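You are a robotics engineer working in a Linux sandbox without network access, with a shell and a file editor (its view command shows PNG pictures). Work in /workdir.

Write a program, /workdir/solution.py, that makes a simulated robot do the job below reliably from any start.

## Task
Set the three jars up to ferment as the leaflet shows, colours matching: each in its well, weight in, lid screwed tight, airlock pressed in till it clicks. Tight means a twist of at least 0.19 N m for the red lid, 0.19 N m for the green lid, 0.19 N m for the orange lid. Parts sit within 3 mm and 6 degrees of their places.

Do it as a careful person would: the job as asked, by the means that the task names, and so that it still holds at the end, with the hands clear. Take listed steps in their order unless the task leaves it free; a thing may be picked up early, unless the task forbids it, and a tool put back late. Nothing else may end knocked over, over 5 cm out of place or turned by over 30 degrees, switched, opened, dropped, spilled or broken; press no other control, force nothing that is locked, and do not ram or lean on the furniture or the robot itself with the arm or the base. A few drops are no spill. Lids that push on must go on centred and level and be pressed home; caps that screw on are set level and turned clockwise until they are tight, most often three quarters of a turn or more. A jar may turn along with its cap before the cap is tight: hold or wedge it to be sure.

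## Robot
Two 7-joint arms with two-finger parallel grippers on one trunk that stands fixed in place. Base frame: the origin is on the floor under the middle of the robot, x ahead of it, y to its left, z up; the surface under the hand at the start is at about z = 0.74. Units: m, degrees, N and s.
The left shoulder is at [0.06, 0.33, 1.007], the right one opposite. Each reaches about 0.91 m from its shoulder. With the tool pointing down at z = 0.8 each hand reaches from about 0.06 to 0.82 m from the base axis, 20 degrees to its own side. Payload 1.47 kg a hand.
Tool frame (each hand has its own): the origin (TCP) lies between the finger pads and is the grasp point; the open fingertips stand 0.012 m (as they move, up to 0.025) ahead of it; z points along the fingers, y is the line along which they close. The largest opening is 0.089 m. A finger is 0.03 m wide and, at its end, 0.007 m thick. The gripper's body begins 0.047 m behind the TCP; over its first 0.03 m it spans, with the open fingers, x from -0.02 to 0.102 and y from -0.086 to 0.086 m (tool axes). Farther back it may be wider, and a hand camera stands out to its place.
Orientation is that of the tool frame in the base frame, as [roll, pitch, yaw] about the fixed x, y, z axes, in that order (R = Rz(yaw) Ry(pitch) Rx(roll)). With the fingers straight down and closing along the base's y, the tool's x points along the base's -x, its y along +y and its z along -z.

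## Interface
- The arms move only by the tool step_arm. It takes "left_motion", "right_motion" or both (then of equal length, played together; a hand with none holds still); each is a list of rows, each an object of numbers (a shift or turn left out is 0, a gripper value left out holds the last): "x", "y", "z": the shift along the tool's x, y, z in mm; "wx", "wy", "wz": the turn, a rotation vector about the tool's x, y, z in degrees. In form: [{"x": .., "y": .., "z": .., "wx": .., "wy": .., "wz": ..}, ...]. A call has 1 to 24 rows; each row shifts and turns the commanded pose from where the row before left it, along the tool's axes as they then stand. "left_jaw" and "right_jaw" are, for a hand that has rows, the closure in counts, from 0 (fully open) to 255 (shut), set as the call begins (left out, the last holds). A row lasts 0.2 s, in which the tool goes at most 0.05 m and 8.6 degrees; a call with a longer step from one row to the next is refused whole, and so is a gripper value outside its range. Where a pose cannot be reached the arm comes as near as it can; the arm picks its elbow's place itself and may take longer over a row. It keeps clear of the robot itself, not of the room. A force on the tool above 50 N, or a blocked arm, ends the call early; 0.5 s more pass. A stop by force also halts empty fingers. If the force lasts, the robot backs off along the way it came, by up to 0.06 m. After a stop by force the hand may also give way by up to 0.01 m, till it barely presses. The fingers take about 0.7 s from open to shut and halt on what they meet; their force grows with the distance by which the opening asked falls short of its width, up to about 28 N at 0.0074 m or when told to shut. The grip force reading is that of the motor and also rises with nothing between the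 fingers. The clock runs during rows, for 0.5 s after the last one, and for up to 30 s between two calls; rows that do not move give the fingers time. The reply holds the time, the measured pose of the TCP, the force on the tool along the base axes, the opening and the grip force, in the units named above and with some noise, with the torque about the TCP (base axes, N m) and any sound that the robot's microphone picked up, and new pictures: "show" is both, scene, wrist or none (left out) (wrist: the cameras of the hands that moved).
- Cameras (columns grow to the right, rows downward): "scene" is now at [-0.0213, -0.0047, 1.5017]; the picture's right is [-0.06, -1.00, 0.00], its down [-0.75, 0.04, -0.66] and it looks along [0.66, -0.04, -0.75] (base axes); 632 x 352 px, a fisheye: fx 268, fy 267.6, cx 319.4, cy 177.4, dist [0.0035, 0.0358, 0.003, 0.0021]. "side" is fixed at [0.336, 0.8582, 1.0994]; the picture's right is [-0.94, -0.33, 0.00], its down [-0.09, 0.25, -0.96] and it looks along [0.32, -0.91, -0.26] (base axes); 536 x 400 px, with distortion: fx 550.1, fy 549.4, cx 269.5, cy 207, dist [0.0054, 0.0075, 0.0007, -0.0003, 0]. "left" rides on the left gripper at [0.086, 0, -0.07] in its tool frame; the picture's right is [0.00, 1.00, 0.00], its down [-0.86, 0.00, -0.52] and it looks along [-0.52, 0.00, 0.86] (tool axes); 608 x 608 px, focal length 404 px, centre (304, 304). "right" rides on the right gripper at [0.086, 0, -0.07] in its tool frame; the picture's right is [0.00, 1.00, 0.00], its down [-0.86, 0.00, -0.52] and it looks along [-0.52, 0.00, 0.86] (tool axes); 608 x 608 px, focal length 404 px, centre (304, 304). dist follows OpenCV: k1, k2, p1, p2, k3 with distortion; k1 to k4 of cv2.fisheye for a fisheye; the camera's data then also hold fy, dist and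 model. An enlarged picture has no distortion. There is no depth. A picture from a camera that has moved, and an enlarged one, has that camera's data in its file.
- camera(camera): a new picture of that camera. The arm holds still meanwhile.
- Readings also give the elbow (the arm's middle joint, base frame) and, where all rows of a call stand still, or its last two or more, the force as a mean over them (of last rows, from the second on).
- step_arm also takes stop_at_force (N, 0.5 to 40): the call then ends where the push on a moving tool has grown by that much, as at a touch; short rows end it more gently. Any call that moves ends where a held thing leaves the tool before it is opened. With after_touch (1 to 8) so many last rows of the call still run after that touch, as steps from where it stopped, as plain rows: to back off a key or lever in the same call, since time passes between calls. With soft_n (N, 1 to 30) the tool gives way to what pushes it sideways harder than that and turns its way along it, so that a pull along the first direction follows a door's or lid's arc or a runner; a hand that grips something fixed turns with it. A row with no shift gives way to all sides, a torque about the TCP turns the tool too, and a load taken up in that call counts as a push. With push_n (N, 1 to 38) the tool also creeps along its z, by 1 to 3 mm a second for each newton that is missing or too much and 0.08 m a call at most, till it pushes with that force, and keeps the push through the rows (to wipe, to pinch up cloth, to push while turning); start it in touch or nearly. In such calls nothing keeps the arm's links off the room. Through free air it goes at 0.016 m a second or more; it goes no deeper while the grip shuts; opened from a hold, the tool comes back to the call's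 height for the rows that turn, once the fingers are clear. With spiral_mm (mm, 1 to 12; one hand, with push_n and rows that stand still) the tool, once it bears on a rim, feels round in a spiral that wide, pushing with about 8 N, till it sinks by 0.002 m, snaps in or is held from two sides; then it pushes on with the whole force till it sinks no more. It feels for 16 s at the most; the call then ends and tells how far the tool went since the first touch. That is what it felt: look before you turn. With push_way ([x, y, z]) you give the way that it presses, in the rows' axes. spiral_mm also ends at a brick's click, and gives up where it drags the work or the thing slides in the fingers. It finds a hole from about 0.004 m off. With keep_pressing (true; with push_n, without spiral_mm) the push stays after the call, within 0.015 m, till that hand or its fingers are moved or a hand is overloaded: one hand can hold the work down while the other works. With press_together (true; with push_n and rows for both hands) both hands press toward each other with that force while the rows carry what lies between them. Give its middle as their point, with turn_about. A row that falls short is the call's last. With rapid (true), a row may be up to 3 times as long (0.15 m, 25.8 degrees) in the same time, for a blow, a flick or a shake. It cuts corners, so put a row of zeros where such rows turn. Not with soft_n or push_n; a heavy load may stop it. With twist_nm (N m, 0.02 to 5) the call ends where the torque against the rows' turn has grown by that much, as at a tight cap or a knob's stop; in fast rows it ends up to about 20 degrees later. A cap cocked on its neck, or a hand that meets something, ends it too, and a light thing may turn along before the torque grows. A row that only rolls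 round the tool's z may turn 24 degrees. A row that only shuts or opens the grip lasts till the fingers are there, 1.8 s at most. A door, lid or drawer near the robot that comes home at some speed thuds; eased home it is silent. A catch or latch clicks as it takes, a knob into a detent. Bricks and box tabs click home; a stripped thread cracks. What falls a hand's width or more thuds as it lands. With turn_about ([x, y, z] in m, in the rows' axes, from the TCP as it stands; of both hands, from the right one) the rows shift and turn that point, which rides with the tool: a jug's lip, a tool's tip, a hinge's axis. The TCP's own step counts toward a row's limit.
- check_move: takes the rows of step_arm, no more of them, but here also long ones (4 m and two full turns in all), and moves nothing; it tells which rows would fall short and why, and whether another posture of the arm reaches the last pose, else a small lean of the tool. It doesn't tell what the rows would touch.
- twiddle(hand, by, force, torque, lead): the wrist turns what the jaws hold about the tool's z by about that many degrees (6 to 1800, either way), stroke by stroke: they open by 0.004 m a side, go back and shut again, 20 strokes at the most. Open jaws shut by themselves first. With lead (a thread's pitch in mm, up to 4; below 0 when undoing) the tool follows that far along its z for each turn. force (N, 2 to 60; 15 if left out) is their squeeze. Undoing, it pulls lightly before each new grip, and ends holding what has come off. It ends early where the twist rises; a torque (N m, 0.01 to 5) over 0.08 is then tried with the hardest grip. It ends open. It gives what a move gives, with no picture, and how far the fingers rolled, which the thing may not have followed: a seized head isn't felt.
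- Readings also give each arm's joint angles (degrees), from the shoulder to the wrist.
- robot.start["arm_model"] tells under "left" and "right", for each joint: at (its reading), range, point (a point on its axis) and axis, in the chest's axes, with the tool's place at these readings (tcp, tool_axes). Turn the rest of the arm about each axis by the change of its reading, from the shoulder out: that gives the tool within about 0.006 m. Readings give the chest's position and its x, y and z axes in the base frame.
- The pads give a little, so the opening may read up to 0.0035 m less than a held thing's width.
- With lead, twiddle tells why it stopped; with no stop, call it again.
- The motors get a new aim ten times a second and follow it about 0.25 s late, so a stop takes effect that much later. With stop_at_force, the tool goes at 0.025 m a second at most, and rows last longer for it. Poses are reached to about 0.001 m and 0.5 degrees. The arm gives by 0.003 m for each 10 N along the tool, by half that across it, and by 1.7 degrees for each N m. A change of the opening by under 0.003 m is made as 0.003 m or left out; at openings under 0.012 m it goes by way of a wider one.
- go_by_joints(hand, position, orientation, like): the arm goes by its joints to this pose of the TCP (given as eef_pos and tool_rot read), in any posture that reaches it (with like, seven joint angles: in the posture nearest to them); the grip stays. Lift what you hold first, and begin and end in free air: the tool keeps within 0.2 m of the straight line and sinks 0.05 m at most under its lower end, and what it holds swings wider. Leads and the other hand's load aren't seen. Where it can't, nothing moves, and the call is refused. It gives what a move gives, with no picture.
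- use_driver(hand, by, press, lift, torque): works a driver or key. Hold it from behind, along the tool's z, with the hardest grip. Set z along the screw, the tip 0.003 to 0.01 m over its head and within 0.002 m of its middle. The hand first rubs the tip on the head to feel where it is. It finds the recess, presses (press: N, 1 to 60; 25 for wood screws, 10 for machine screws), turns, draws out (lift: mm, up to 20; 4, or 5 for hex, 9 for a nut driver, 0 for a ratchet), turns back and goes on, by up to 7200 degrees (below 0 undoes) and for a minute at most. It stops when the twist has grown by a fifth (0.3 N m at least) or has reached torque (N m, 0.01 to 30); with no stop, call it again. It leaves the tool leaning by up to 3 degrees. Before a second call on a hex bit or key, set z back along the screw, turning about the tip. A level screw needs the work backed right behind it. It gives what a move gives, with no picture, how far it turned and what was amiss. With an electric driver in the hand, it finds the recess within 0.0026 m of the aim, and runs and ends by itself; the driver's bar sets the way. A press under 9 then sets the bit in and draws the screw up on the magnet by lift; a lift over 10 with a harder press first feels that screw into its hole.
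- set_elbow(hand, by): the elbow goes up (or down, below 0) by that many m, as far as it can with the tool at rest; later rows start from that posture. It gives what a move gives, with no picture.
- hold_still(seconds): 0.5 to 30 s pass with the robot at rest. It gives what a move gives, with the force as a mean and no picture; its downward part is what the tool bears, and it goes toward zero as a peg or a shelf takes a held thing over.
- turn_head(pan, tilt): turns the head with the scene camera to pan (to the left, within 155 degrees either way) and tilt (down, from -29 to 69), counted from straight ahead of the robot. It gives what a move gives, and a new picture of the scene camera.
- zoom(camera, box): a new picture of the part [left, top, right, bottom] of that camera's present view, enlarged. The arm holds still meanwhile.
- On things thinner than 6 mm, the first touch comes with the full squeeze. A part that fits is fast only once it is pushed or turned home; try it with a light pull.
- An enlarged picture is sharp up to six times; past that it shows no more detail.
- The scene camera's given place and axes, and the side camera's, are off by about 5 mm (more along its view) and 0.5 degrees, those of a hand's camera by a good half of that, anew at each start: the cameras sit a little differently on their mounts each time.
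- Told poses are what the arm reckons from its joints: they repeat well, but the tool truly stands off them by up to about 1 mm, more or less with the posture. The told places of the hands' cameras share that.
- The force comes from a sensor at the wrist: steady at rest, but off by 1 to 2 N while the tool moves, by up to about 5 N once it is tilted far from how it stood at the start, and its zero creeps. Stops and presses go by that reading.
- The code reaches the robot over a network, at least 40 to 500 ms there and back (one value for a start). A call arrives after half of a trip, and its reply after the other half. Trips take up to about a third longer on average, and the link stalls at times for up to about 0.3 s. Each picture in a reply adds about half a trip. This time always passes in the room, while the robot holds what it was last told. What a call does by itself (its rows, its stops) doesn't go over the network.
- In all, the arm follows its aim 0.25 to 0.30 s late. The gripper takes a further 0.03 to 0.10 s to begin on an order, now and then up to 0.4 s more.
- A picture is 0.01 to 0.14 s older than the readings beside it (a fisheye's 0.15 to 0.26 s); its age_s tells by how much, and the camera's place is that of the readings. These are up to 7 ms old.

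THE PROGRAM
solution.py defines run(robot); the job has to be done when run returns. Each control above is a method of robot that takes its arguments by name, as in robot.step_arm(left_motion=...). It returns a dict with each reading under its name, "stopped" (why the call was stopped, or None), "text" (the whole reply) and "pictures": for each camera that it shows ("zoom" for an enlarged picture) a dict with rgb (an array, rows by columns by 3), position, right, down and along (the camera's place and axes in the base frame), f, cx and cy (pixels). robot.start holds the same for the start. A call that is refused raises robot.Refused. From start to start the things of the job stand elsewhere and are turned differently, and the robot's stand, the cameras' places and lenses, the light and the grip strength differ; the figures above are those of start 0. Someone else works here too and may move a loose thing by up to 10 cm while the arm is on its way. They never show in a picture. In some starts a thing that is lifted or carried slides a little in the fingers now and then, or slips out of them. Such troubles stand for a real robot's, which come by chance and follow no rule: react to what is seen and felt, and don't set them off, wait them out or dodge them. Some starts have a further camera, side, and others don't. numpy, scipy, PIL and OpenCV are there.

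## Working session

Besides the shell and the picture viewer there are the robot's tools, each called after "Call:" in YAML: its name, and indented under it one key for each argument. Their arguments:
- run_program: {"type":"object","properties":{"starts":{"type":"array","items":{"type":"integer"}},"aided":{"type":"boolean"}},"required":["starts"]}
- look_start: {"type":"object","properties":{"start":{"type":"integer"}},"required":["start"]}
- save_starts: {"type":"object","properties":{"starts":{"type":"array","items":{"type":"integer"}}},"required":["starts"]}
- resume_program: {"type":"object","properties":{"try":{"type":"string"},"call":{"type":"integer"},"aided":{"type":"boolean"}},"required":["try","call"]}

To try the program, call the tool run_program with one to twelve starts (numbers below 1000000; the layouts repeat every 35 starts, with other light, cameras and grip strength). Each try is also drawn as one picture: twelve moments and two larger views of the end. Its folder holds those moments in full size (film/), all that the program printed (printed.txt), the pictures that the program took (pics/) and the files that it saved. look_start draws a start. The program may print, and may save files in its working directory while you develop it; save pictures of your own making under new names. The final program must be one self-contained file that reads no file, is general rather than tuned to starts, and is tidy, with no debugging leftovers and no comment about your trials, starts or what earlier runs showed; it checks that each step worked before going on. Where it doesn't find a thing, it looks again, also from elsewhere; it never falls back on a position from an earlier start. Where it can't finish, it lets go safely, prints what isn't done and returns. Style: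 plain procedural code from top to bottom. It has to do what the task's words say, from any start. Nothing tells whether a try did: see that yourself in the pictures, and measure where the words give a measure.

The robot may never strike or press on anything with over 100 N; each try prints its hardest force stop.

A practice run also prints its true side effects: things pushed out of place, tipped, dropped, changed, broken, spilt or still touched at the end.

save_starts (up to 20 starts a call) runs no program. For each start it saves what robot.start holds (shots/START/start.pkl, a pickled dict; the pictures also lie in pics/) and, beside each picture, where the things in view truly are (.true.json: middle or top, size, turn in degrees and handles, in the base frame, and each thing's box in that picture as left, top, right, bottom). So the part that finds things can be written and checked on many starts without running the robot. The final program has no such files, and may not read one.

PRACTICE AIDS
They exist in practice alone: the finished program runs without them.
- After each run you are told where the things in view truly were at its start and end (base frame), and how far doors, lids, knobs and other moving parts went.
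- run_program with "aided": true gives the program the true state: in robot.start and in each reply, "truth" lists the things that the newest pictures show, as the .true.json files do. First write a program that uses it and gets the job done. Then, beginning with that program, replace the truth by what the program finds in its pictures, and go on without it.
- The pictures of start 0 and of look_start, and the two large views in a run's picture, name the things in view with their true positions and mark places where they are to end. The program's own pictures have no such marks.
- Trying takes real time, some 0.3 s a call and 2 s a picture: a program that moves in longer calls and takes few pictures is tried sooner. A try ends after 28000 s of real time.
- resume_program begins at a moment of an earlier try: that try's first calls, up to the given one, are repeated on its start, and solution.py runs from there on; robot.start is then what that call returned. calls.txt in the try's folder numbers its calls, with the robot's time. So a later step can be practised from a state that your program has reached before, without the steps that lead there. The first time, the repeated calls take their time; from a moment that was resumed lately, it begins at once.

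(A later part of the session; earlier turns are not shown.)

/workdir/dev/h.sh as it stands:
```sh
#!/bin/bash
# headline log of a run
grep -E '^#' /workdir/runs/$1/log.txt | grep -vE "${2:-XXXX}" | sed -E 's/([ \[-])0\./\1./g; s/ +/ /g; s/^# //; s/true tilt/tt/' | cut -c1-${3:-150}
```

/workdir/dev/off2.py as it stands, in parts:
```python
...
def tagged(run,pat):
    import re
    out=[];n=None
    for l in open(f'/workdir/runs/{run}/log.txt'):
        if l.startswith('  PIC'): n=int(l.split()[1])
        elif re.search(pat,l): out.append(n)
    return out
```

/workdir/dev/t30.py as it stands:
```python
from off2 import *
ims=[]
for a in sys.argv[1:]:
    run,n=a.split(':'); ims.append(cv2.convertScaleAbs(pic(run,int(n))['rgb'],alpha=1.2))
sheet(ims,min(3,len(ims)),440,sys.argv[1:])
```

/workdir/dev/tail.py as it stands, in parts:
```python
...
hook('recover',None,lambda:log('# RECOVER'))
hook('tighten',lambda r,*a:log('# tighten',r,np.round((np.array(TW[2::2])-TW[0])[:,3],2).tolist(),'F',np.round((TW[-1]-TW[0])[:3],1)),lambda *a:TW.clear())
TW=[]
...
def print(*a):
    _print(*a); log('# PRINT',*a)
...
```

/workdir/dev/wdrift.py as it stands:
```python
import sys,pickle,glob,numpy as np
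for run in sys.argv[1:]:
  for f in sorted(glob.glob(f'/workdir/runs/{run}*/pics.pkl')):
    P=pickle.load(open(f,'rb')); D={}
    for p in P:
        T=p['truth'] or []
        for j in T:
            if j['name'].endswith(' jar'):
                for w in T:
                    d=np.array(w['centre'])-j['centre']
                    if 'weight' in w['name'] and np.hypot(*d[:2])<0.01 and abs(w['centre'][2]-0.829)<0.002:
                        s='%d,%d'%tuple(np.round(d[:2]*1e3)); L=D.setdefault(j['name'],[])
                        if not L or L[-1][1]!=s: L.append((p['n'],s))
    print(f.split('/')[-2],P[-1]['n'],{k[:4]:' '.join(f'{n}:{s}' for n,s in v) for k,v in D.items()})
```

Call:
run_program:
  starts: [71,72,73,74,76,79,80,81,86,87]
  aided: true

```text
start 71: the program ran to its end; ended at 1159 s after 651 calls; force stops 0; side effects: none; picture: runs/031_start71/film.png
truly, at the start (base frame, m): jar board middle [0.685, -0.045, 0.754], turned -86.0 degrees; beet jar middle [0.825, 0.263, 0.794], turned -49.0 degrees; glass weight middle [0.472, 0.3, 0.751], turned -110.0 degrees; bean jar middle [0.672, 0.309, 0.794], turned -122.0 degrees; glass weight middle [0.569, 0.276, 0.751], turned -78.0 degrees; carrot jar middle [0.677, 0.208, 0.794], turned -105.0 degrees; glass weight middle [0.574, 0.191, 0.751], turned -98.0 degrees; red lid middle [0.503, -0.345, 0.75], turned -87.0 degrees; red airlock middle [0.709, -0.372, 0.793], turned -83.0 degrees; green lid middle [0.595, -0.371, 0.75], turned -72.0 degrees; green airlock middle [0.717, -0.442, 0.793], turned -83.0 degrees; orange lid middle [0.542, -0.195, 0.75], turned -64.0 degrees; orange airlock middle [0.701, -0.303, 0.793], turned -83.0 degrees; airlock stand middle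 [0.709, -0.372, 0.754], turned -83.0 degrees
truly, at the end (base frame, m): jar board middle [0.686, -0.044, 0.754], turned -86.0 degrees; beet jar middle [0.678, 0.062, 0.802], turned -87.0 degrees; glass weight middle [0.684, -0.042, 0.829], turned -159.0 degrees; bean jar middle [0.686, -0.043, 0.802], turned -164.0 degrees; glass weight middle [0.678, 0.061, 0.829], turned -117.0 degrees; carrot jar middle [0.695, -0.149, 0.802], turned -92.0 degrees; glass weight middle [0.694, -0.152, 0.829], turned -143.0 degrees; red lid middle [0.678, 0.062, 0.854], turned -109.0 degrees; red airlock middle [0.678, 0.062, 0.89], turned 9.0 degrees; green lid middle [0.686, -0.043, 0.854], turned 52.0 degrees; green airlock middle [0.686, -0.043, 0.89], turned -45.0 degrees; orange lid middle [0.695, -0.149, 0.854], turned -115.0 degrees; orange airlock middle [0.695, -0.149, 0.89], turned -65.0 degrees; airlock stand middle [0.709, -0.372, 0.754], turned -83.0 degrees
The red weight: it slipped out of the fingers.
The green lid: it slipped out of the fingers.
The green airlock: it slipped out of the fingers.
All three jars are set up.
calls 651 t 1159.3 real 1210 cpu 49

start 72: the program ran to its end; ended at 1022 s after 635 calls; force stops 0; side effects: none; picture: runs/031_start72/film.png
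truly, at the start (base frame, m): jar board middle [0.72, -0.053, 0.754], turned -88.0 degrees; beet jar middle [0.794, 0.281, 0.794], turned -77.0 degrees; glass weight middle [0.574, 0.291, 0.751], turned -70.0 degrees; bean jar middle [0.69, 0.39, 0.794], turned -106.0 degrees; glass weight middle [0.472, 0.203, 0.751], turned -116.0 degrees; carrot jar middle [0.703, 0.202, 0.794], turned -77.0 degrees; glass weight middle [0.53, 0.017, 0.751], turned -56.0 degrees; red lid middle [0.559, -0.437, 0.75], turned -110.0 degrees; red airlock middle [0.711, -0.396, 0.793], turned -96.0 degrees; green lid middle [0.468, -0.266, 0.75], turned -87.0 degrees; green airlock middle [0.704, -0.465, 0.793], turned -96.0 degrees; orange lid middle [0.499, -0.163, 0.75], turned -119.0 degrees; orange airlock middle [0.719, -0.326, 0.793], turned -96.0 degrees
truly, at the end (base frame, m): jar board middle [0.721, -0.053, 0.754], turned -89.0 degrees; beet jar middle [0.718, 0.053, 0.802], turned -86.0 degrees; glass weight middle [0.718, 0.054, 0.829], turned -101.0 degrees; bean jar middle [0.721, -0.052, 0.802], turned -134.0 degrees; glass weight middle [0.722, -0.053, 0.829], turned -141.0 degrees; carrot jar middle [0.725, -0.157, 0.802], turned -99.0 degrees; glass weight middle [0.724, -0.158, 0.829], turned -56.0 degrees; red lid middle [0.718, 0.053, 0.854], turned -113.0 degrees; red airlock middle [0.718, 0.053, 0.89], turned -65.0 degrees; green lid middle [0.721, -0.052, 0.854], turned -122.0 degrees; green airlock middle [0.721, -0.052, 0.89], turned -58.0 degrees; orange lid middle [0.725, -0.157, 0.854], turned -159.0 degrees; orange airlock middle [0.725, -0.157, 0.89], turned -82.0 degrees; airlock stand middle [0.711, -0.396, 0.754], turned -96.0 degrees
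The red jar: it slipped out of the fingers.
The orange weight: it slipped out of the fingers.
The orange lid: it slipped out of the fingers.
The red airlock: it slipped out of the fingers.
All three jars are set up.
calls 635 t 1021.6 real 1059 cpu 46

start 73: the program ran to its end; ended at 1047 s after 636 calls; force stops 0; side effects: none; picture: runs/031_start73/film.png
truly, at the start (base frame, m): jar board middle [0.685, -0.05, 0.754], turned -90.0 degrees; beet jar middle [0.839, 0.249, 0.794], turned -100.0 degrees; glass weight middle [0.497, 0.166, 0.751], turned -97.0 degrees; bean jar middle [0.655, 0.425, 0.794], turned -93.0 degrees; glass weight middle [0.599, 0.244, 0.751], turned -102.0 degrees; carrot jar middle [0.835, 0.058, 0.794], turned -104.0 degrees; glass weight middle [0.496, 0.029, 0.751], turned -118.0 degrees; red lid middle [0.448, -0.416, 0.75], turned -94.0 degrees; red airlock middle [0.734, -0.34, 0.793], turned -96.0 degrees; green lid middle [0.617, -0.342, 0.75], turned -114.0 degrees; green airlock middle [0.726, -0.409, 0.793], turned -96.0 degrees; orange lid middle [0.505, -0.211, 0.75], turned -100.0 degrees; orange airlock middle [0.741, -0.27, 0.793], turned -96.0 degrees; airlock stand middle [0.734, -0.34, 0.754], turned -96.0 degrees
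truly, at the end (base frame, m): jar board middle [0.687, -0.05, 0.754], turned -90.0 degrees; beet jar middle [0.687, 0.055, 0.802], turned -134.0 degrees; glass weight middle [0.687, -0.05, 0.829], turned -127.0 degrees; bean jar middle [0.687, -0.049, 0.802], turned -115.0 degrees; glass weight middle [0.688, 0.053, 0.829], turned -120.0 degrees; carrot jar middle [0.687, -0.154, 0.802], turned -136.0 degrees; glass weight middle [0.687, -0.154, 0.829], turned -156.0 degrees; red lid middle [0.687, 0.055, 0.854], turned -92.0 degrees; red airlock middle [0.687, 0.055, 0.89], turned -102.0 degrees; green lid middle [0.687, -0.049, 0.854], turned -144.0 degrees; green airlock middle [0.687, -0.049, 0.89], turned -81.0 degrees; orange lid middle [0.687, -0.154, 0.854], turned -149.0 degrees; orange airlock middle [0.687, -0.154, 0.89], turned -50.0 degrees
The green jar: it is no longer there.
The green weight: it slipped out of the fingers.
The green lid: it slipped out of the fingers.
The red airlock: it slipped out of the fingers.
The green airlock: it slipped out of the fingers.
All three jars are set up.
calls 636 t 1046.8 real 1081 cpu 47

start 74: the program ran to its end; ended at 1323 s after 737 calls; force stops 0; side effects: none; picture: runs/031_start74/film.png
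truly, at the start (base frame, m): jar board middle [0.685, -0.05, 0.754], turned -90.0 degrees; beet jar middle [0.807, 0.297, 0.794], turned -118.0 degrees; glass weight middle [0.482, 0.294, 0.751], turned -129.0 degrees; bean jar middle [0.661, 0.299, 0.794], turned -125.0 degrees; glass weight middle [0.572, 0.256, 0.751], turned -92.0 degrees; carrot jar middle [0.708, 0.175, 0.794], turned -99.0 degrees; glass weight middle [0.543, 0.183, 0.751], turned -111.0 degrees; red lid middle [0.605, -0.448, 0.75], turned -66.0 degrees; red airlock middle [0.704, -0.353, 0.793], turned -97.0 degrees; green lid middle [0.569, -0.332, 0.75], turned -86.0 degrees; green airlock middle [0.695, -0.422, 0.793], turned -97.0 degrees; orange lid middle [0.565, -0.202, 0.75], turned -109.0 degrees; orange airlock middle [0.712, -0.283, 0.793], turned -97.0 degrees
truly, at the end (base frame, m): jar board middle [0.686, -0.049, 0.754], turned -90.0 degrees; beet jar middle [0.687, 0.057, 0.802], turned -150.0 degrees; glass weight middle [0.685, -0.049, 0.829], turned 174.0 degrees; bean jar middle [0.686, -0.049, 0.802], turned -162.0 degrees; glass weight middle [0.687, 0.057, 0.829], turned -168.0 degrees; carrot jar middle [0.686, -0.155, 0.802], turned -108.0 degrees; glass weight middle [0.687, -0.153, 0.829], turned -147.0 degrees; red lid middle [0.687, 0.057, 0.854], turned -79.0 degrees; red airlock middle [0.687, 0.057, 0.89], turned -14.0 degrees; green lid middle [0.686, -0.049, 0.854], turned -144.0 degrees; green airlock middle [0.686, -0.049, 0.89], turned -155.0 degrees; orange lid middle [0.686, -0.155, 0.854], turned -49.0 degrees; orange airlock middle [0.686, -0.155, 0.89], turned -111.0 degrees
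The red weight: it slipped out of the fingers.
The red weight: it slipped out of the fingers.
The orange lid: it slipped out of the fingers.
The orange lid: the right arm did not get through: out of reach.
The orange lid: the right arm did not get through: out of reach.
The red airlock: it slipped out of the fingers.
The green airlock: it slipped out of the fingers.
All three jars are set up.
calls 737 t 1322.6 real 1302 cpu 62

start 76: the program ran to its end; ended at 2484 s after 1126 calls; force stops 0; side effects: none; picture: runs/031_start76/film.png
truly, at the start (base frame, m): jar board middle [0.723, -0.047, 0.754], turned -84.0 degrees; beet jar middle [0.816, 0.284, 0.794], turned -49.0 degrees; glass weight middle [0.589, 0.301, 0.751], turned -93.0 degrees; bean jar middle [0.721, 0.389, 0.794], turned -86.0 degrees; glass weight middle [0.492, 0.143, 0.751], turned -96.0 degrees; carrot jar middle [0.662, 0.231, 0.794], turned -96.0 degrees; glass weight middle [0.552, 0.073, 0.751], turned -125.0 degrees; red lid middle [0.445, -0.32, 0.75], turned -122.0 degrees; red airlock middle [0.707, -0.345, 0.793], turned -86.0 degrees; green lid middle [0.601, -0.372, 0.75], turned -77.0 degrees; green airlock middle [0.712, -0.415, 0.793], turned -86.0 degrees; orange lid middle [0.505, -0.135, 0.75], turned -122.0 degrees; orange airlock middle [0.701, -0.276, 0.793], turned -86.0 degrees; airlock stand middle [0.707, -0.345, 0.754], turned -86.0 degrees
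truly, at the end (base frame, m): jar board middle [0.724, -0.047, 0.754], turned -84.0 degrees; beet jar middle [0.712, 0.058, 0.802], turned -86.0 degrees; glass weight middle [0.712, 0.056, 0.829], turned -126.0 degrees; bean jar middle [0.724, -0.046, 0.802], turned -129.0 degrees; glass weight middle [0.724, -0.046, 0.829], turned -59.0 degrees; carrot jar middle [0.735, -0.152, 0.802], turned -27.0 degrees; glass weight middle [0.734, -0.153, 0.829], turned 174.0 degrees; red lid middle [0.712, 0.058, 0.854], turned -147.0 degrees; red airlock middle [0.558, -0.339, 0.756], turned -95.0 degrees; green lid middle [0.724, -0.046, 0.854], turned -109.0 degrees; green airlock middle [0.712, -0.415, 0.793], turned -86.0 degrees; orange lid middle [0.735, -0.152, 0.854], turned 166.0 degrees; orange airlock middle [0.701, -0.276, 0.793], turned -85.0 degrees
The orange jar: it slipped out of the fingers.
The red weight: it slipped out of the fingers.
The green lid: it slipped out of the fingers.
The red airlock: it slipped out of the fingers.
The red airlock: there is no good grip on it.
The red airlock: there is no good grip on it.
The red airlock: there is no good grip on it.
The red airlock: there is no good grip on it.
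The red airlock: there is no good grip on it.
The red airlock: there is no good grip on it.
The red airlock: there is no good grip on it.
Stopping: the red airlock could not be placed.
Not done: the red airlock is not pressed in; the green airlock is not pressed in; the orange airlock is not pressed in.
calls 1126 t 2483.3 real 2077 cpu 135

start 79: the program ran to its end; ended at 1281 s after 855 calls; force stops 0; side effects: none; picture: runs/031_start79/film.png
truly, at the start (base frame, m): jar board middle [0.726, -0.051, 0.754], turned -91.0 degrees; beet jar middle [0.804, 0.31, 0.794], turned -80.0 degrees; glass weight middle [0.525, 0.325, 0.751], turned -93.0 degrees; bean jar middle [0.646, 0.392, 0.794], turned -123.0 degrees; glass weight middle [0.562, 0.233, 0.751], turned -91.0 degrees; carrot jar middle [0.751, 0.215, 0.794], turned -96.0 degrees; glass weight middle [0.488, 0.037, 0.751], turned -85.0 degrees; red lid middle [0.439, -0.377, 0.75], turned -111.0 degrees; red airlock middle [0.738, -0.363, 0.793], turned -89.0 degrees; green lid middle [0.616, -0.345, 0.75], turned -101.0 degrees; green airlock middle [0.74, -0.433, 0.793], turned -89.0 degrees; orange lid middle [0.537, -0.226, 0.75], turned -87.0 degrees; orange airlock middle [0.736, -0.293, 0.793], turned -89.0 degrees
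truly, at the end (base frame, m): jar board middle [0.726, -0.05, 0.754], turned -91.0 degrees; beet jar middle [0.729, 0.056, 0.802], turned -61.0 degrees; glass weight middle [0.73, 0.056, 0.829], turned -121.0 degrees; bean jar middle [0.726, -0.05, 0.802], turned -160.0 degrees; glass weight middle [0.727, -0.049, 0.829], turned -122.0 degrees; carrot jar middle [0.722, -0.145, 0.807], turned -136.0 degrees; glass weight middle [0.72, -0.135, 0.832], turned -121.0 degrees; red lid middle [0.729, 0.056, 0.854], turned -126.0 degrees; red airlock middle [0.729, 0.056, 0.89], turned -31.0 degrees; green lid middle [0.726, -0.05, 0.854], turned -80.0 degrees; green airlock middle [0.726, -0.05, 0.89], turned -52.0 degrees; orange lid middle [0.72, -0.133, 0.858], turned -128.0 degrees; orange airlock middle [0.738, -0.235, 0.775], turned -62.0 degrees
The red jar: it slipped out of the fingers.
The orange weight: it slipped out of the fingers.
The green lid: it slipped out of the fingers.
The red airlock: it slipped out of the fingers.
The orange airlock: it slipped out of the fingers.
Stopping: the orange airlock could not be placed.
Not done: the orange airlock is not pressed in.
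calls 855 t 1281.0 real 1199 cpu 49

start 80: the program ran to its end; ended at 1081 s after 673 calls; force stops 0; side effects: none; picture: runs/031_start80/film.png
truly, at the start (base frame, m): jar board middle [0.722, -0.059, 0.754], turned -90.0 degrees; beet jar middle [0.836, 0.237, 0.794], turned -53.0 degrees; glass weight middle [0.45, 0.264, 0.751], turned -59.0 degrees; bean jar middle [0.693, 0.292, 0.794], turned -72.0 degrees; glass weight middle [0.588, 0.253, 0.751], turned -100.0 degrees; carrot jar middle [0.707, 0.172, 0.794], turned -98.0 degrees; glass weight middle [0.542, 0.029, 0.751], turned -106.0 degrees; red lid middle [0.494, -0.393, 0.75], turned -122.0 degrees; red airlock middle [0.732, -0.361, 0.793], turned -69.0 degrees; green lid middle [0.615, -0.38, 0.75], turned -84.0 degrees; green airlock middle [0.757, -0.427, 0.793], turned -69.0 degrees; orange lid middle [0.566, -0.134, 0.75], turned -57.0 degrees; orange airlock middle [0.708, -0.296, 0.793], turned -69.0 degrees; airlock stand middle [0.732, -0.361, 0.754], turned -69.0 degrees
truly, at the end (base frame, m): jar board middle [0.723, -0.058, 0.754], turned -90.0 degrees; beet jar middle [0.723, 0.048, 0.802], turned -91.0 degrees; glass weight middle [0.722, -0.057, 0.829], turned -102.0 degrees; bean jar middle [0.723, -0.057, 0.802], turned -109.0 degrees; glass weight middle [0.721, 0.047, 0.829], turned -132.0 degrees; carrot jar middle [0.723, -0.162, 0.802], turned -167.0 degrees; glass weight middle [0.724, -0.161, 0.829], turned -120.0 degrees; red lid middle [0.723, 0.048, 0.854], turned -136.0 degrees; red airlock middle [0.723, 0.048, 0.89], turned 15.0 degrees; green lid middle [0.723, -0.057, 0.854], turned -107.0 degrees; green airlock middle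 [0.723, -0.057, 0.89], turned 86.0 degrees; orange lid middle [0.723, -0.162, 0.854], turned -94.0 degrees; orange airlock middle [0.723, -0.162, 0.89], turned -69.0 degrees
The orange jar: it slipped out of the fingers.
The red weight: it slipped out of the fingers.
The green lid: it slipped out of the fingers.
The red airlock: it slipped out of the fingers.
The green airlock: it slipped out of the fingers.
All three jars are set up.
calls 673 t 1081.0 real 1106 cpu 54

start 81: the program ran to its end; ended at 1263 s after 739 calls; force stops 0; side effects: none; picture: runs/031_start81/film.png
truly, at the start (base frame, m): jar board middle [0.685, -0.05, 0.754], turned -90.0 degrees; beet jar middle [0.866, 0.288, 0.794], turned -93.0 degrees; glass weight middle [0.585, 0.315, 0.751], turned -86.0 degrees; bean jar middle [0.745, 0.387, 0.794], turned -82.0 degrees; glass weight middle [0.511, 0.218, 0.751], turned -87.0 degrees; carrot jar middle [0.807, 0.092, 0.794], turned -66.0 degrees; glass weight middle [0.675, 0.227, 0.751], turned -61.0 degrees; red lid middle [0.501, -0.376, 0.75], turned -75.0 degrees; red airlock middle [0.756, -0.375, 0.793], turned -70.0 degrees; green lid middle [0.632, -0.373, 0.75], turned -108.0 degrees; green airlock middle [0.78, -0.441, 0.793], turned -70.0 degrees; orange lid middle [0.529, -0.212, 0.75], turned -78.0 degrees; orange airlock middle [0.732, -0.309, 0.793], turned -70.0 degrees
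truly, at the end (base frame, m): jar board middle [0.686, -0.049, 0.754], turned -90.0 degrees; beet jar middle [0.687, 0.056, 0.802], turned -127.0 degrees; glass weight middle [0.687, 0.055, 0.829], turned -121.0 degrees; bean jar middle [0.686, -0.048, 0.802], turned -120.0 degrees; glass weight middle [0.685, -0.154, 0.829], turned -129.0 degrees; carrot jar middle [0.686, -0.154, 0.802], turned -100.0 degrees; glass weight middle [0.687, -0.049, 0.829], turned -100.0 degrees; red lid middle [0.687, 0.056, 0.854], turned -88.0 degrees; red airlock middle [0.687, 0.056, 0.89], turned 93.0 degrees; green lid middle [0.686, -0.048, 0.854], turned -34.0 degrees; green airlock middle [0.686, -0.048, 0.89], turned 5.0 degrees; orange lid middle [0.686, -0.154, 0.854], turned -135.0 degrees; orange airlock middle [0.686, -0.154, 0.89], turned -54.0 degrees
The green weight: it slipped out of the fingers.
The red lid: it slipped out of the fingers.
The orange lid: it slipped out of the fingers.
The orange lid: it is no longer there.
The red airlock: it slipped out of the fingers.
The green airlock: it slipped out of the fingers.
All three jars are set up.
calls 739 t 1263.2 real 1291 cpu 59

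start 86: the program ran to its end; ended at 936 s after 542 calls; force stops 0; side effects: none; picture: runs/031_start86/film.png
truly, at the start (base frame, m): jar board middle [0.674, -0.042, 0.754], turned -88.0 degrees; beet jar middle [0.849, 0.224, 0.794], turned -111.0 degrees; glass weight middle [0.472, 0.246, 0.751], turned -58.0 degrees; bean jar middle [0.829, 0.336, 0.794], turned -79.0 degrees; glass weight middle [0.595, 0.276, 0.751], turned -109.0 degrees; carrot jar middle [0.728, 0.185, 0.794], turned -109.0 degrees; glass weight middle [0.528, 0.075, 0.751], turned -51.0 degrees; red lid middle [0.515, -0.373, 0.75], turned -80.0 degrees; red airlock middle [0.735, -0.364, 0.793], turned -75.0 degrees; green lid middle [0.514, -0.221, 0.75], turned -75.0 degrees; green airlock middle [0.752, -0.432, 0.793], turned -75.0 degrees; orange lid middle [0.618, -0.275, 0.75], turned -107.0 degrees; orange airlock middle [0.717, -0.296, 0.793], turned -75.0 degrees
truly, at the end (base frame, m): jar board middle [0.674, -0.042, 0.754], turned -88.0 degrees; beet jar middle [0.67, 0.063, 0.802], turned -131.0 degrees; glass weight middle [0.676, -0.04, 0.829], turned -136.0 degrees; bean jar middle [0.675, -0.041, 0.802], turned -110.0 degrees; glass weight middle [0.671, 0.063, 0.829], turned -144.0 degrees; carrot jar middle [0.678, -0.146, 0.802], turned -140.0 degrees; glass weight middle [0.679, -0.146, 0.829], turned -87.0 degrees; red lid middle [0.67, 0.063, 0.854], turned -100.0 degrees; red airlock middle [0.67, 0.063, 0.89], turned 2.0 degrees; green lid middle [0.675, -0.041, 0.854], turned -119.0 degrees; green airlock middle [0.811, -0.181, 0.756], turned -18.0 degrees; orange lid middle [0.678, -0.146, 0.854], turned 102.0 degrees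; orange airlock middle [0.717, -0.296, 0.793], turned -75.0 degrees; leaflet middle [0.961, -0.32, 0.873], turned -98.0 degrees; airlock stand middle [0.735, -0.364, 0.754], turned -75.0 degrees
The green jar: it slipped out of the fingers.
The green weight: it slipped out of the fingers.
The orange lid: it slipped out of the fingers.
The green airlock: it slipped out of the fingers.
The green airlock: the right arm did not get through: out of reach.
It could not be put on a free spot: there is no way to carry it.
The green airlock: the right arm did not get through: out of reach.
The green airlock: the right arm did not get through: out of reach.
The green airlock: the right arm did not get through: out of reach.
The green airlock: the right arm did not get through: out of reach.
The green airlock: the right arm did not get through: out of reach.
The green airlock: the right arm did not get through: out of reach.
The green airlock: the right arm did not get through: out of reach.
Stopping: the right arm did not get through: out of reach.
The right hand could not be parked: the right arm did not get through: out of reach.
Not done: the green airlock is not pressed in; the orange airlock is not pressed in.
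calls 542 t 935.6 real 948 cpu 46

start 87: the program ran to its end; ended at 1550 s after 924 calls; force stops 0; side effects: none; picture: runs/031_start87/film.png
truly, at the start (base frame, m): jar board middle [0.727, -0.062, 0.754], turned -88.0 degrees; beet jar middle [0.709, 0.288, 0.794], turned -100.0 degrees; glass weight middle [0.475, 0.163, 0.751], turned -97.0 degrees; bean jar middle [0.769, 0.394, 0.794], turned -114.0 degrees; glass weight middle [0.613, 0.258, 0.751], turned -129.0 degrees; carrot jar middle [0.767, 0.166, 0.794], turned -84.0 degrees; glass weight middle [0.608, 0.151, 0.751], turned -123.0 degrees; red lid middle [0.487, -0.323, 0.75], turned -101.0 degrees; red airlock middle [0.732, -0.36, 0.793], turned -109.0 degrees; green lid middle [0.621, -0.377, 0.75], turned -75.0 degrees; green airlock middle [0.709, -0.426, 0.793], turned -109.0 degrees; orange lid middle [0.583, -0.258, 0.75], turned -101.0 degrees; orange airlock middle [0.755, -0.294, 0.793], turned -109.0 degrees
truly, at the end (base frame, m): jar board middle [0.728, -0.062, 0.754], turned -88.0 degrees; beet jar middle [0.725, 0.044, 0.802], turned 12.0 degrees; glass weight middle [0.728, -0.142, 0.832], turned -93.0 degrees; bean jar middle [0.727, -0.061, 0.802], turned -170.0 degrees; glass weight middle [0.724, 0.043, 0.829], turned -150.0 degrees; carrot jar middle [0.729, -0.154, 0.808], turned -92.0 degrees; glass weight middle [0.728, -0.06, 0.829], turned -160.0 degrees; red lid middle [0.725, 0.044, 0.854], turned 131.0 degrees; red airlock middle [0.725, 0.044, 0.89], turned -124.0 degrees; green lid middle [0.727, -0.061, 0.854], turned -104.0 degrees; green airlock middle [0.727, -0.061, 0.89], turned -82.0 degrees; orange lid middle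 [0.726, -0.137, 0.857], turned -145.0 degrees; orange airlock middle [0.814, -0.258, 0.756], turned 68.0 degrees
The red jar: it slipped out of the fingers.
The red jar: the fingers met something.
The orange weight: it slipped out of the fingers.
The red lid: it slipped out of the fingers.
The red lid: there is no good grip on it.
The red lid: it is no longer there.
The green airlock: it slipped out of the fingers.
The orange airlock: it slipped out of the fingers.
The orange airlock: its lid is not seen on the jar.
The orange airlock: its lid is not seen on the jar.
Stopping: the orange airlock could not be placed.
Not done: the orange airlock is not pressed in.
calls 924 t 1550.0 real 1413 cpu 69
```

```bash
cd /workdir/dev; for s in 76 86; do echo "=== $s"; ./h.sh 031_start$s 'RECOVER|^# study|inspect' 130 | awk '/FORCED DROP mid .* airlock/{f=1} f' | head -14; done; grep -B3 -m2 'did not get through' ../runs/031_start86/log.txt | cut -c1-300; python3 wdrift.py 031 | cut -c1-330
```

```text
=== 76
FORCED DROP mid red airlock
PRINT The red airlock: it slipped out of the fingers.
LOOK airlock_is_home False red
locate right False red airlock [ .6824 -.1624 .74 ] tilt .0 sc .79 sup 1.00 err [ 71.4 177.6 25.5] tt 88 z .738
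locate right True red airlock [ .6523 -.3405 .7539] tilt 88.0 sc .61 sup .57 err [-.1 -.5 -.7] tt 88 z .738
grip red airlock right off 1 lean 60 cost 176 RELAY
picked red airlock [ .6523 -.3405 .7539] tilt 88.0 sc .61 sup .57 err [-.1 .5 -.7] tt 88 z .738
put down red airlock [ .6006 -.34 .7496] tilt 88.3 sc .61 sup .57 err [ 1.1 -3.2 -5.2] tt 88 z .735
locate right True red airlock [ .5988 -.3355 .7539] tilt 88.0 sc .62 sup .58 err [-.7 .5 -.7] tt 88 z .735
grip red airlock right off 1 lean 60 cost 176 RELAY
picked red airlock [ .5988 -.3355 .7539] tilt 88.0 sc .62 sup .58 err [ .3 -.5 -.7] tt 89 z .735
put down red airlock [ .6008 -.34 .7496] tilt 88.0 sc .62 sup .58 err [ 1.4 -.2 -4.9] tt 88 z .735
locate right True red airlock [ .5988 -.3391 .7539] tilt 88.0 sc .63 sup .54 err [-.7 -.1 -.7] tt 88 z .735
grip red airlock right off 1 lean 60 cost 176 RELAY
=== 86
FORCED DROP mid green airlock
PRINT The green airlock: it slipped out of the fingers.
LOOK airlock_is_home False green
locate right True green airlock [ .8557 -.1292 .7514] tilt 86.1 sc .65 sup .78 err [ .4 -.1 -1.8] tt 88 z .732
grip green airlock right off -141 lean -30 cost 102 direct
picked green airlock [ .8556 -.1301 .7514] tilt 86.1 sc .65 sup .78 err [-.7 -1. -1.8] tt 88 z .732
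PRINT The green airlock: the right arm did not get through: out of reach.
PRINT It could not be put on a free spot: there is no way to carry it.
PRINT The green airlock: the right arm did not get through: out of reach.
PRINT The green airlock: the right arm did not get through: out of reach.
PRINT The green airlock: the right arm did not get through: out of reach.
PRINT The green airlock: the right arm did not get through: out of reach.
PRINT The green airlock: the right arm did not get through: out of reach.
PRINT The green airlock: the right arm did not get through: out of reach.
  PIC 522 right
# inspect [-36.7  -0.4  46.6] lean 56.0 best 0.81 err [ 0.5 -0.9 -1.4] true tilt 88 z 0.821
523 907.0 r 0.8076 -0.1903 0.8712 | -179.9 20.3 -111.7 F -0.7 0.0 0.2 T -0.01 -0.09 -0.05 g 0.031 q 5 71 -1 23 20 75 113 right hand out of reach, approached as far as the arm can: row 6 (row 6: the arm is stretched; short by 0.003 m and 3.0 degrees)
# PRINT The green airlock: the right arm did not get through: out of reach.
--
525 914.9 r 0.8082 -0.189 0.7755 | 180.0 20.3 -111.6 F 0.1 0.1 1.1 T -0.05 0.0 -0.01 g 0.031 q 3 73 5 36 14 61 111 stopped in row 20 (right hand): the force on the tool changed by as much as was asked; 
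526 916.3 r 0.8082 -0.189 0.7756 | 180.0 20.3 -111.6 F -0.1 0.2 0.7 T -0.06 0.01 -0.01 g 0.0356 q 3 73 5 36 14 61 111
527 919.1 r 0.8062 -0.1897 0.8868 | -179.6 20.3 -111.7 F 0.2 0.1 0.5 T -0.04 0.04 -0.02 g 0.0356 q 4 73 5 18 12 78 115 right hand out of reach, approached as far as the arm can: row 7 (row 7: the arm is stretched; short by 0.019 m and 0.0 degrees)
# PRINT The green airlock: the right arm did not get through: out of reach.
031_start71 650 {'beet': '143:0,-1 294:1,0 393:0,0 513:0,-1', 'bean': '183:0,0 294:0,-1 393:-2,1 570:-2,2 593:-2,1', 'carr': '222:0,0 393:0,-1 469:-1,-3 593:-1,-2 629:-2,-3 650:-1,-3'}
031_start72 634 {'beet': '147:0,1 292:0,0 518:0,1', 'bean': '171:1,0 292:0,0 361:1,-1 449:0,-1 615:1,-1', 'carr': '212:1,-3 223:0,0 449:0,-1 615:-1,-1'}
031_start73 635 {'beet': '134:0,-3 145:0,0 302:1,-1 520:1,-2', 'bean': '187:2,-2 198:0,-2 386:1,-1 455:0,-1', 'carr': '221:0,-2 232:0,1 635:0,0'}
031_start74 736 {'beet': '153:0,0 312:0,1 389:0,0 577:-1,0 601:0,0', 'bean': '193:1,2 204:0,1 389:-2,0 517:-1,0 577:-1,1 704:-1,0', 'carr': '243:0,1 312:1,1 389:1,2 517:1,1 736:1,2'}
031_start76 1125 {'beet': '208:-1,-2 219:-4,-2 230:-1,-1 442:-1,-2 517:0,-2', 'bean': '254:1,0 442:0,0', 'carr': '278:0,-1 356:0,-2 442:0,-1 517:-1,-1'}
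031_start79 854 {'beet': '137:1,0 319:2,0 475:2,-1 536:1,0', 'bean': '177:2,0 188:2,1 199:-1,2 210:1,-1 408:1,0 475:1,1', 'carr': '251:1,2 319:0,1 408:1,2 475:0,2'}
031_start80 672 {'beet': '167:0,-1 298:-2,-1 383:-1,-1 650:-2,-1', 'bean': '192:-2,0 203:-1,0 298:-1,1 383:-1,0 449:-1,1 517:-2,0 593:-1,0', 'carr': '226:1,0 298:0,0 383:1,0 650:1,1'}
031_start81 738 {'beet': '118:1,-3 129:-1,-1 140:1,0 290:0,0 346:0,-1 526:1,-1 606:0,-1', 'bean': '200:1,1 211:0,-1 422:1,-1 683:1,0 718:1,-1', 'carr': '251:0,0 422:-1,0 526:-1,1 606:-1,0 718:0,0 738:-1,0'}
031_start86 522 {'beet': '143:1,1 294:1,0 451:0,0 488:1,0', 'bean': '189:0,2 200:1,1 294:0,1 451:1,1', 'carr': '223:0,0 365:1,0'}
031_start87 923 {'beet': '199:-1,-1 481:0,-1 550:-1,-1', 'bean': '223:1,1 550:1,0 923:1,1', 'carr': '267:0,1 481:1,1'}
```

```bash
cd /workdir/dev; for s in 79 87; do echo "=== $s"; ./h.sh 031_start$s 'RECOVER|^# study' 130 | awk '/FORCED DROP mid orange airlock/{f=1} f' | head -16; done; grep -l 'hardest press' ../runs/031*/log.txt; cd ../runs;  for d in 031*; do grep -h '^# tighten' $d/log.txt | sed -E "s/0\././g; s/,//g; s/# tighten/$d/; s/ +/ /g"; done | cut -c5-110
```

```text
=== 79
FORCED DROP mid orange airlock
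PRINT The orange airlock: it slipped out of the fingers.
LOOK airlock_is_home False orange airlock [ .724 -.1532 .848 ] tilt .0 sc .78 sup .99 err [-14. 81.8 114.5] tt 38 z .729
press 42.0 clicks 2 [-.1 -.1 -.3] 26 z .8978
LOOK airlock_is_home False orange airlock [ .724 -.1532 .848 ] tilt .0 sc .78 sup .99 err [-14. 81.8 114.5] tt 38 z .729
press 42.0 clicks 2 [ .5 .1 -.1] 26 z .8977
LOOK airlock_is_home False orange airlock [ .724 -.1532 .848 ] tilt .0 sc .78 sup .99 err [-14. 81.8 114.5] tt 38 z .729
press 42.0 clicks 2 [-.5 -.4 -.2] 26 z .8986
LOOK airlock_is_home False orange airlock [ .724 -.1532 .848 ] tilt .0 sc .78 sup .99 err [-14. 81.8 114.5] tt 38 z .729
press 42.0 clicks 2 [-.2 .2 -.5] 26 z .8987
LOOK airlock_is_home False orange airlock [ .724 -.1532 .848 ] tilt .0 sc .78 sup .99 err [-14. 81.8 114.5] tt 38 z .729
press 42.0 clicks 2 [.1 .2 . ] 26 z .8963
LOOK airlock_is_home False orange airlock [ .724 -.1532 .848 ] tilt .0 sc .78 sup .99 err [-14. 81.8 114.5] tt 38 z .729
press 42.0 clicks 2 [-.1 .1 .1] 26 z .8974
LOOK airlock_is_home False orange airlock [ .724 -.1532 .848 ] tilt .0 sc .78 sup .99 err [-14. 81.8 114.5] tt 38 z .729
press 42.0 clicks 2 [ .2 .2 -.3] 26 z .8979
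=== 87
FORCED DROP mid orange airlock
PRINT The orange airlock: it slipped out of the fingers.
PRINT The orange airlock: its lid is not seen on the jar.
PRINT The orange airlock: its lid is not seen on the jar.
LOOK airlock_is_home False orange airlock [ .7315 -.1667 .848 ] tilt .0 sc .80 sup .88 err [-82.5 91.3 133.5] tt 88 z .735
press 42.0 clicks 2 [-.1 . .1] 26 z .8981
LOOK airlock_is_home False orange airlock [ .7315 -.1667 .848 ] tilt .0 sc .80 sup .88 err [-82.5 91.3 133.5] tt 88 z .735
press 42.0 clicks 2 [.4 . .2] 26 z .8980
LOOK airlock_is_home False orange airlock [ .7315 -.1667 .848 ] tilt .0 sc .80 sup .88 err [-82.5 91.3 133.5] tt 88 z .735
press 42.0 clicks 2 [-.3 . .6] 26 z .8981
LOOK airlock_is_home False orange airlock [ .7315 -.1667 .848 ] tilt .0 sc .80 sup .88 err [-82.5 91.3 133.5] tt 88 z .735
press 42.0 clicks 2 [-.2 .1 1.1] 26 z .8980
LOOK airlock_is_home False orange airlock [ .7315 -.1667 .848 ] tilt .0 sc .80 sup .88 err [-82.5 91.3 133.5] tt 88 z .735
press 42.0 clicks 2 [-.3 -.1 .3] 26 z .8978
LOOK airlock_is_home False orange airlock [ .7315 -.1667 .848 ] tilt .0 sc .80 sup .88 err [-82.5 91.3 133.5] tt 88 z .735
PRINT Stopping: the orange airlock could not be placed.
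start71 True [.15 .16 .2 .23 .29 .3] F [ 1.3 .7 18.9]
start71 True [.14 .18 .25 .22 .27 .27] F [-1.3 -.8 18.8]
start71 True [.18 .21 .26 .25 .28 .28] F [-.5 1. 17.4]
start72 True [.14 .19 .34 .31] F [ .1 1.3 17.8]
start72 True [.15 .16 .2 .26 .25 .32] F [ .7 -.8 18.8]
start72 True [.13 .21 .24 .3 .33] F [-1.2 -.7 19.5]
start73 True [.19 .2 .21 .27 .27] F [ 1.3 1.4 17.3]
start73 True [.27 .27 .31] F [-3.3 -1.3 18. ]
start73 True [.15 .19 .21 .25 .28 .32] F [-.3 . 19.5]
start74 True [.22 .26 .29] F [-2.1 -.9 17.4]
start74 True [.2 .15 .17 .25 .28 .24 .33] F [ 1. .6 19.3]
start74 True [.19 .22 .26 .18 .29 .31] F [-.4 .2 17.6]
start76 True [.11 .17 .24 .21 .29 .29] F [ 2.1 1.5 16.3]
start76 True [.14 .23 .25 .28 .32] F [ .2 .6 18.4]
start76 True [.12 .18 .21 .22 .19 .2 .23 .24 .27 .22 .27 .3] F [ .8 -.2 14.8]
start79 True [.22 .26 .33] F [-.1 .5 17.2]
start79 True [.18 .21 .22 .14 .1 .26 .29] F [ .3 -.6 15.3]
start79 True [.18 .24 .28 .28] F [-.6 .1 19. ]
start80 True [.1 .21 .24 .25 .27 .27 .4] F [-.4 -.7 17.8]
start80 True [.25 .2 .28 .3] F [-1.8 -.2 19.2]
start80 True [.14 .28 .28] F [-1.5 -1.5 19.4]
start81 True [.17 .17 .2 .24 .29 .26] F [-.7 .1 18.8]
start81 True [.15 .17 .22 .26 .31] F [ .1 .6 19. ]
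start81 True [.13 .21 .24 .18 .24 .32] F [-2. -.3 19.3]
start86 True [.11 .21 .24 .25 .26 .29] F [ .2 -.8 19.2]
start86 True [.12 .18 .2 .22 .28 .23 .31 .33] F [ 1.6 .7 19.8]
start86 True [.19 .15 .26 .26 .31] F [-2.7 -1.2 19.4]
start87 True [.27 .31] F [-3. -2.1 16.2]
start87 True [.11 .22 .26 .21 .3 .28] F [-.1 . 16.8]
start87 True [.21 .25 .27 .31] F [-2.1 -.4 19. ]
```

```bash
cd /workdir/dev; for s in 79 87; do echo "== $s"; grep -B9 -A5 'FORCED DROP mid orange airlock' ../runs/031_start$s/log.txt | cut -c1-200; done; python3 - <<'E'
from off2 import *
a=tagged('031_start79','LOOK airlock_is_home False orange'); b=tagged('031_start87','orange airlock: its lid|LOOK airlock_is_home False orange'); print(a,b)
os.system(f'python3 t30.py 031_start79:{a[1]} 031_start87:{b[1]} 031_start87:{b[3]}')
E
```

```text
== 79
611 997.4 r 0.7374 -0.292 0.8751 | -179.8 -19.9 0.1 F 1.6 0.1 -0.4 T -0.03 0.21 0.01 g 0.0548 q 3 32 0 94 -1 33 4
612 1000.2 r 0.7365 -0.2925 0.8243 | -179.8 -19.9 0.1 F 1.5 0.3 -0.1 T -0.05 0.21 0.0 g 0.0548 q 3 37 0 95 -2 27 4
613 1001.8 r 0.7364 -0.2926 0.8245 | -179.8 -19.9 0.1 F 1.7 0.2 0.0 T -0.05 0.25 0.01 g 0.0324 q 3 37 0 95 -2 27 4
# picked orange airlock [ 0.7366 -0.2922  0.752 ] tilt 0.0 sc 0.78 sup 0.99 err [ 0.6  0.8 -0.5] true tilt 1 z 0.752
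614 1004.7 r 0.7363 -0.2917 0.8625 | -179.8 -19.9 0.1 F 1.6 0.6 -0.1 T -0.08 0.23 -0.01 g 0.0324 q 3 33 0 95 -1 31 4
  PIC 615 right
# inspect [-24.5  -0.1  68. ] lean 19.9 best 0.69 err [ 0.4  0.5 -0.3] true tilt 1 z 0.79
616 1006.5 r 0.7386 -0.2546 0.8623 | 179.8 -20.0 11.9 F 1.3 0.4 -0.5 T -0.06 0.16 0.02 g 0.0324 q 1 34 5 93 -1 32 -5
617 1008.1 r 0.7432 -0.1967 0.8631 | 179.8 -20.1 11.8 F 2.5 -1.2 2.1 T -0.01 0.26 0.01 g 0.052 q 7 37 3 89 -3 33 1
# FORCED DROP mid orange airlock
# PRINT The orange airlock: it slipped out of the fingers.
# RECOVER
618 1009.7 r 0.7429 -0.1961 0.8616 | 180.0 -20.0 11.8 F 1.3 0.6 0.3 T -0.09 0.21 0.01 g 0.0 q 7 37 3 89 -3 33 1
619 1011.1 r 0.7429 -0.1961 0.8616 | 180.0 -20.0 11.8 F 1.5 0.5 0.0 T -0.08 0.22 0.01 g 0.004 q 7 37 3 89 -3 33 1
620 1013.1 r 0.7427 -0.1954 0.981 | 180.0 -20.0 11.8 F 1.6 0.1 0.2 T -0.02 0.24 0.03 g 0.004 q 7 30 4 80 -2 49 0
== 87
739 1321.0 r 0.7549 -0.2925 0.8746 | 179.8 -20.0 30.0 F 0.4 -0.9 -0.1 T 0.11 0.04 0.06 g 0.0549 q -5 37 8 85 6 39 -34
740 1323.7 r 0.7545 -0.2928 0.8241 | 179.8 -20.0 30.0 F 0.2 -0.5 0.3 T 0.04 0.02 0.04 g 0.0549 q -5 42 8 87 7 33 -35
741 1325.4 r 0.7547 -0.2929 0.8246 | 179.8 -20.1 30.0 F 0.3 -0.5 0.3 T 0.04 0.02 0.04 g 0.0325 q -5 42 8 87 7 33 -35
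# picked orange airlock [ 0.7543 -0.2929  0.752 ] tilt 0.0 sc 0.80 sup 0.88 err [-0.7  1.1 -0.5] true tilt 0 z 0.752
742 1328.2 r 0.7544 -0.293 0.8651 | 179.8 -20.0 30.0 F 0.7 -0.6 0.1 T 0.06 0.09 0.05 g 0.0325 q -5 38 8 86 6 38 -34
  PIC 743 right
# inspect [-25.   -0.   68.1] lean 20.1 best 0.57 err [ 0.3 -0.2  0.1] true tilt 0 z 0.792
744 1330.4 r 0.7452 -0.2609 0.8644 | -180.0 -20.0 19.3 F 1.0 -0.9 -0.7 T 0.13 0.1 0.07 g 0.0325 q 1 35 3 90 5 34 -18
745 1332.1 r 0.7274 -0.2033 0.865 | -180.0 -20.1 19.3 F 0.3 -1.4 -0.1 T 0.13 0.04 0.07 g 0.0521 q 7 33 2 94 3 32 -11
# FORCED DROP mid orange airlock
# PRINT The orange airlock: it slipped out of the fingers.
# RECOVER
746 1333.8 r 0.7276 -0.203 0.8652 | -180.0 -20.1 19.3 F 0.8 -0.8 -0.3 T 0.1 0.08 0.05 g 0.0 q 7 33 2 94 3 32 -11
747 1335.2 r 0.7276 -0.203 0.8652 | -180.0 -20.1 19.3 F 0.7 -0.7 -0.4 T 0.09 0.07 0.05 g 0.0039 q 7 33 2 94 3 32 -11
748 1337.2 r 0.7274 -0.2033 0.9806 | -180.0 -20.0 19.3 F 0.5 -0.5 -0.3 T 0.06 0.03 0.04 g 0.0039 q 7 26 2 85 2 47 -10
[605, 622, 655, 688, 721, 754, 788, 821, 854] [733, 750, 754, 758, 791, 824, 857, 890, 923]
```

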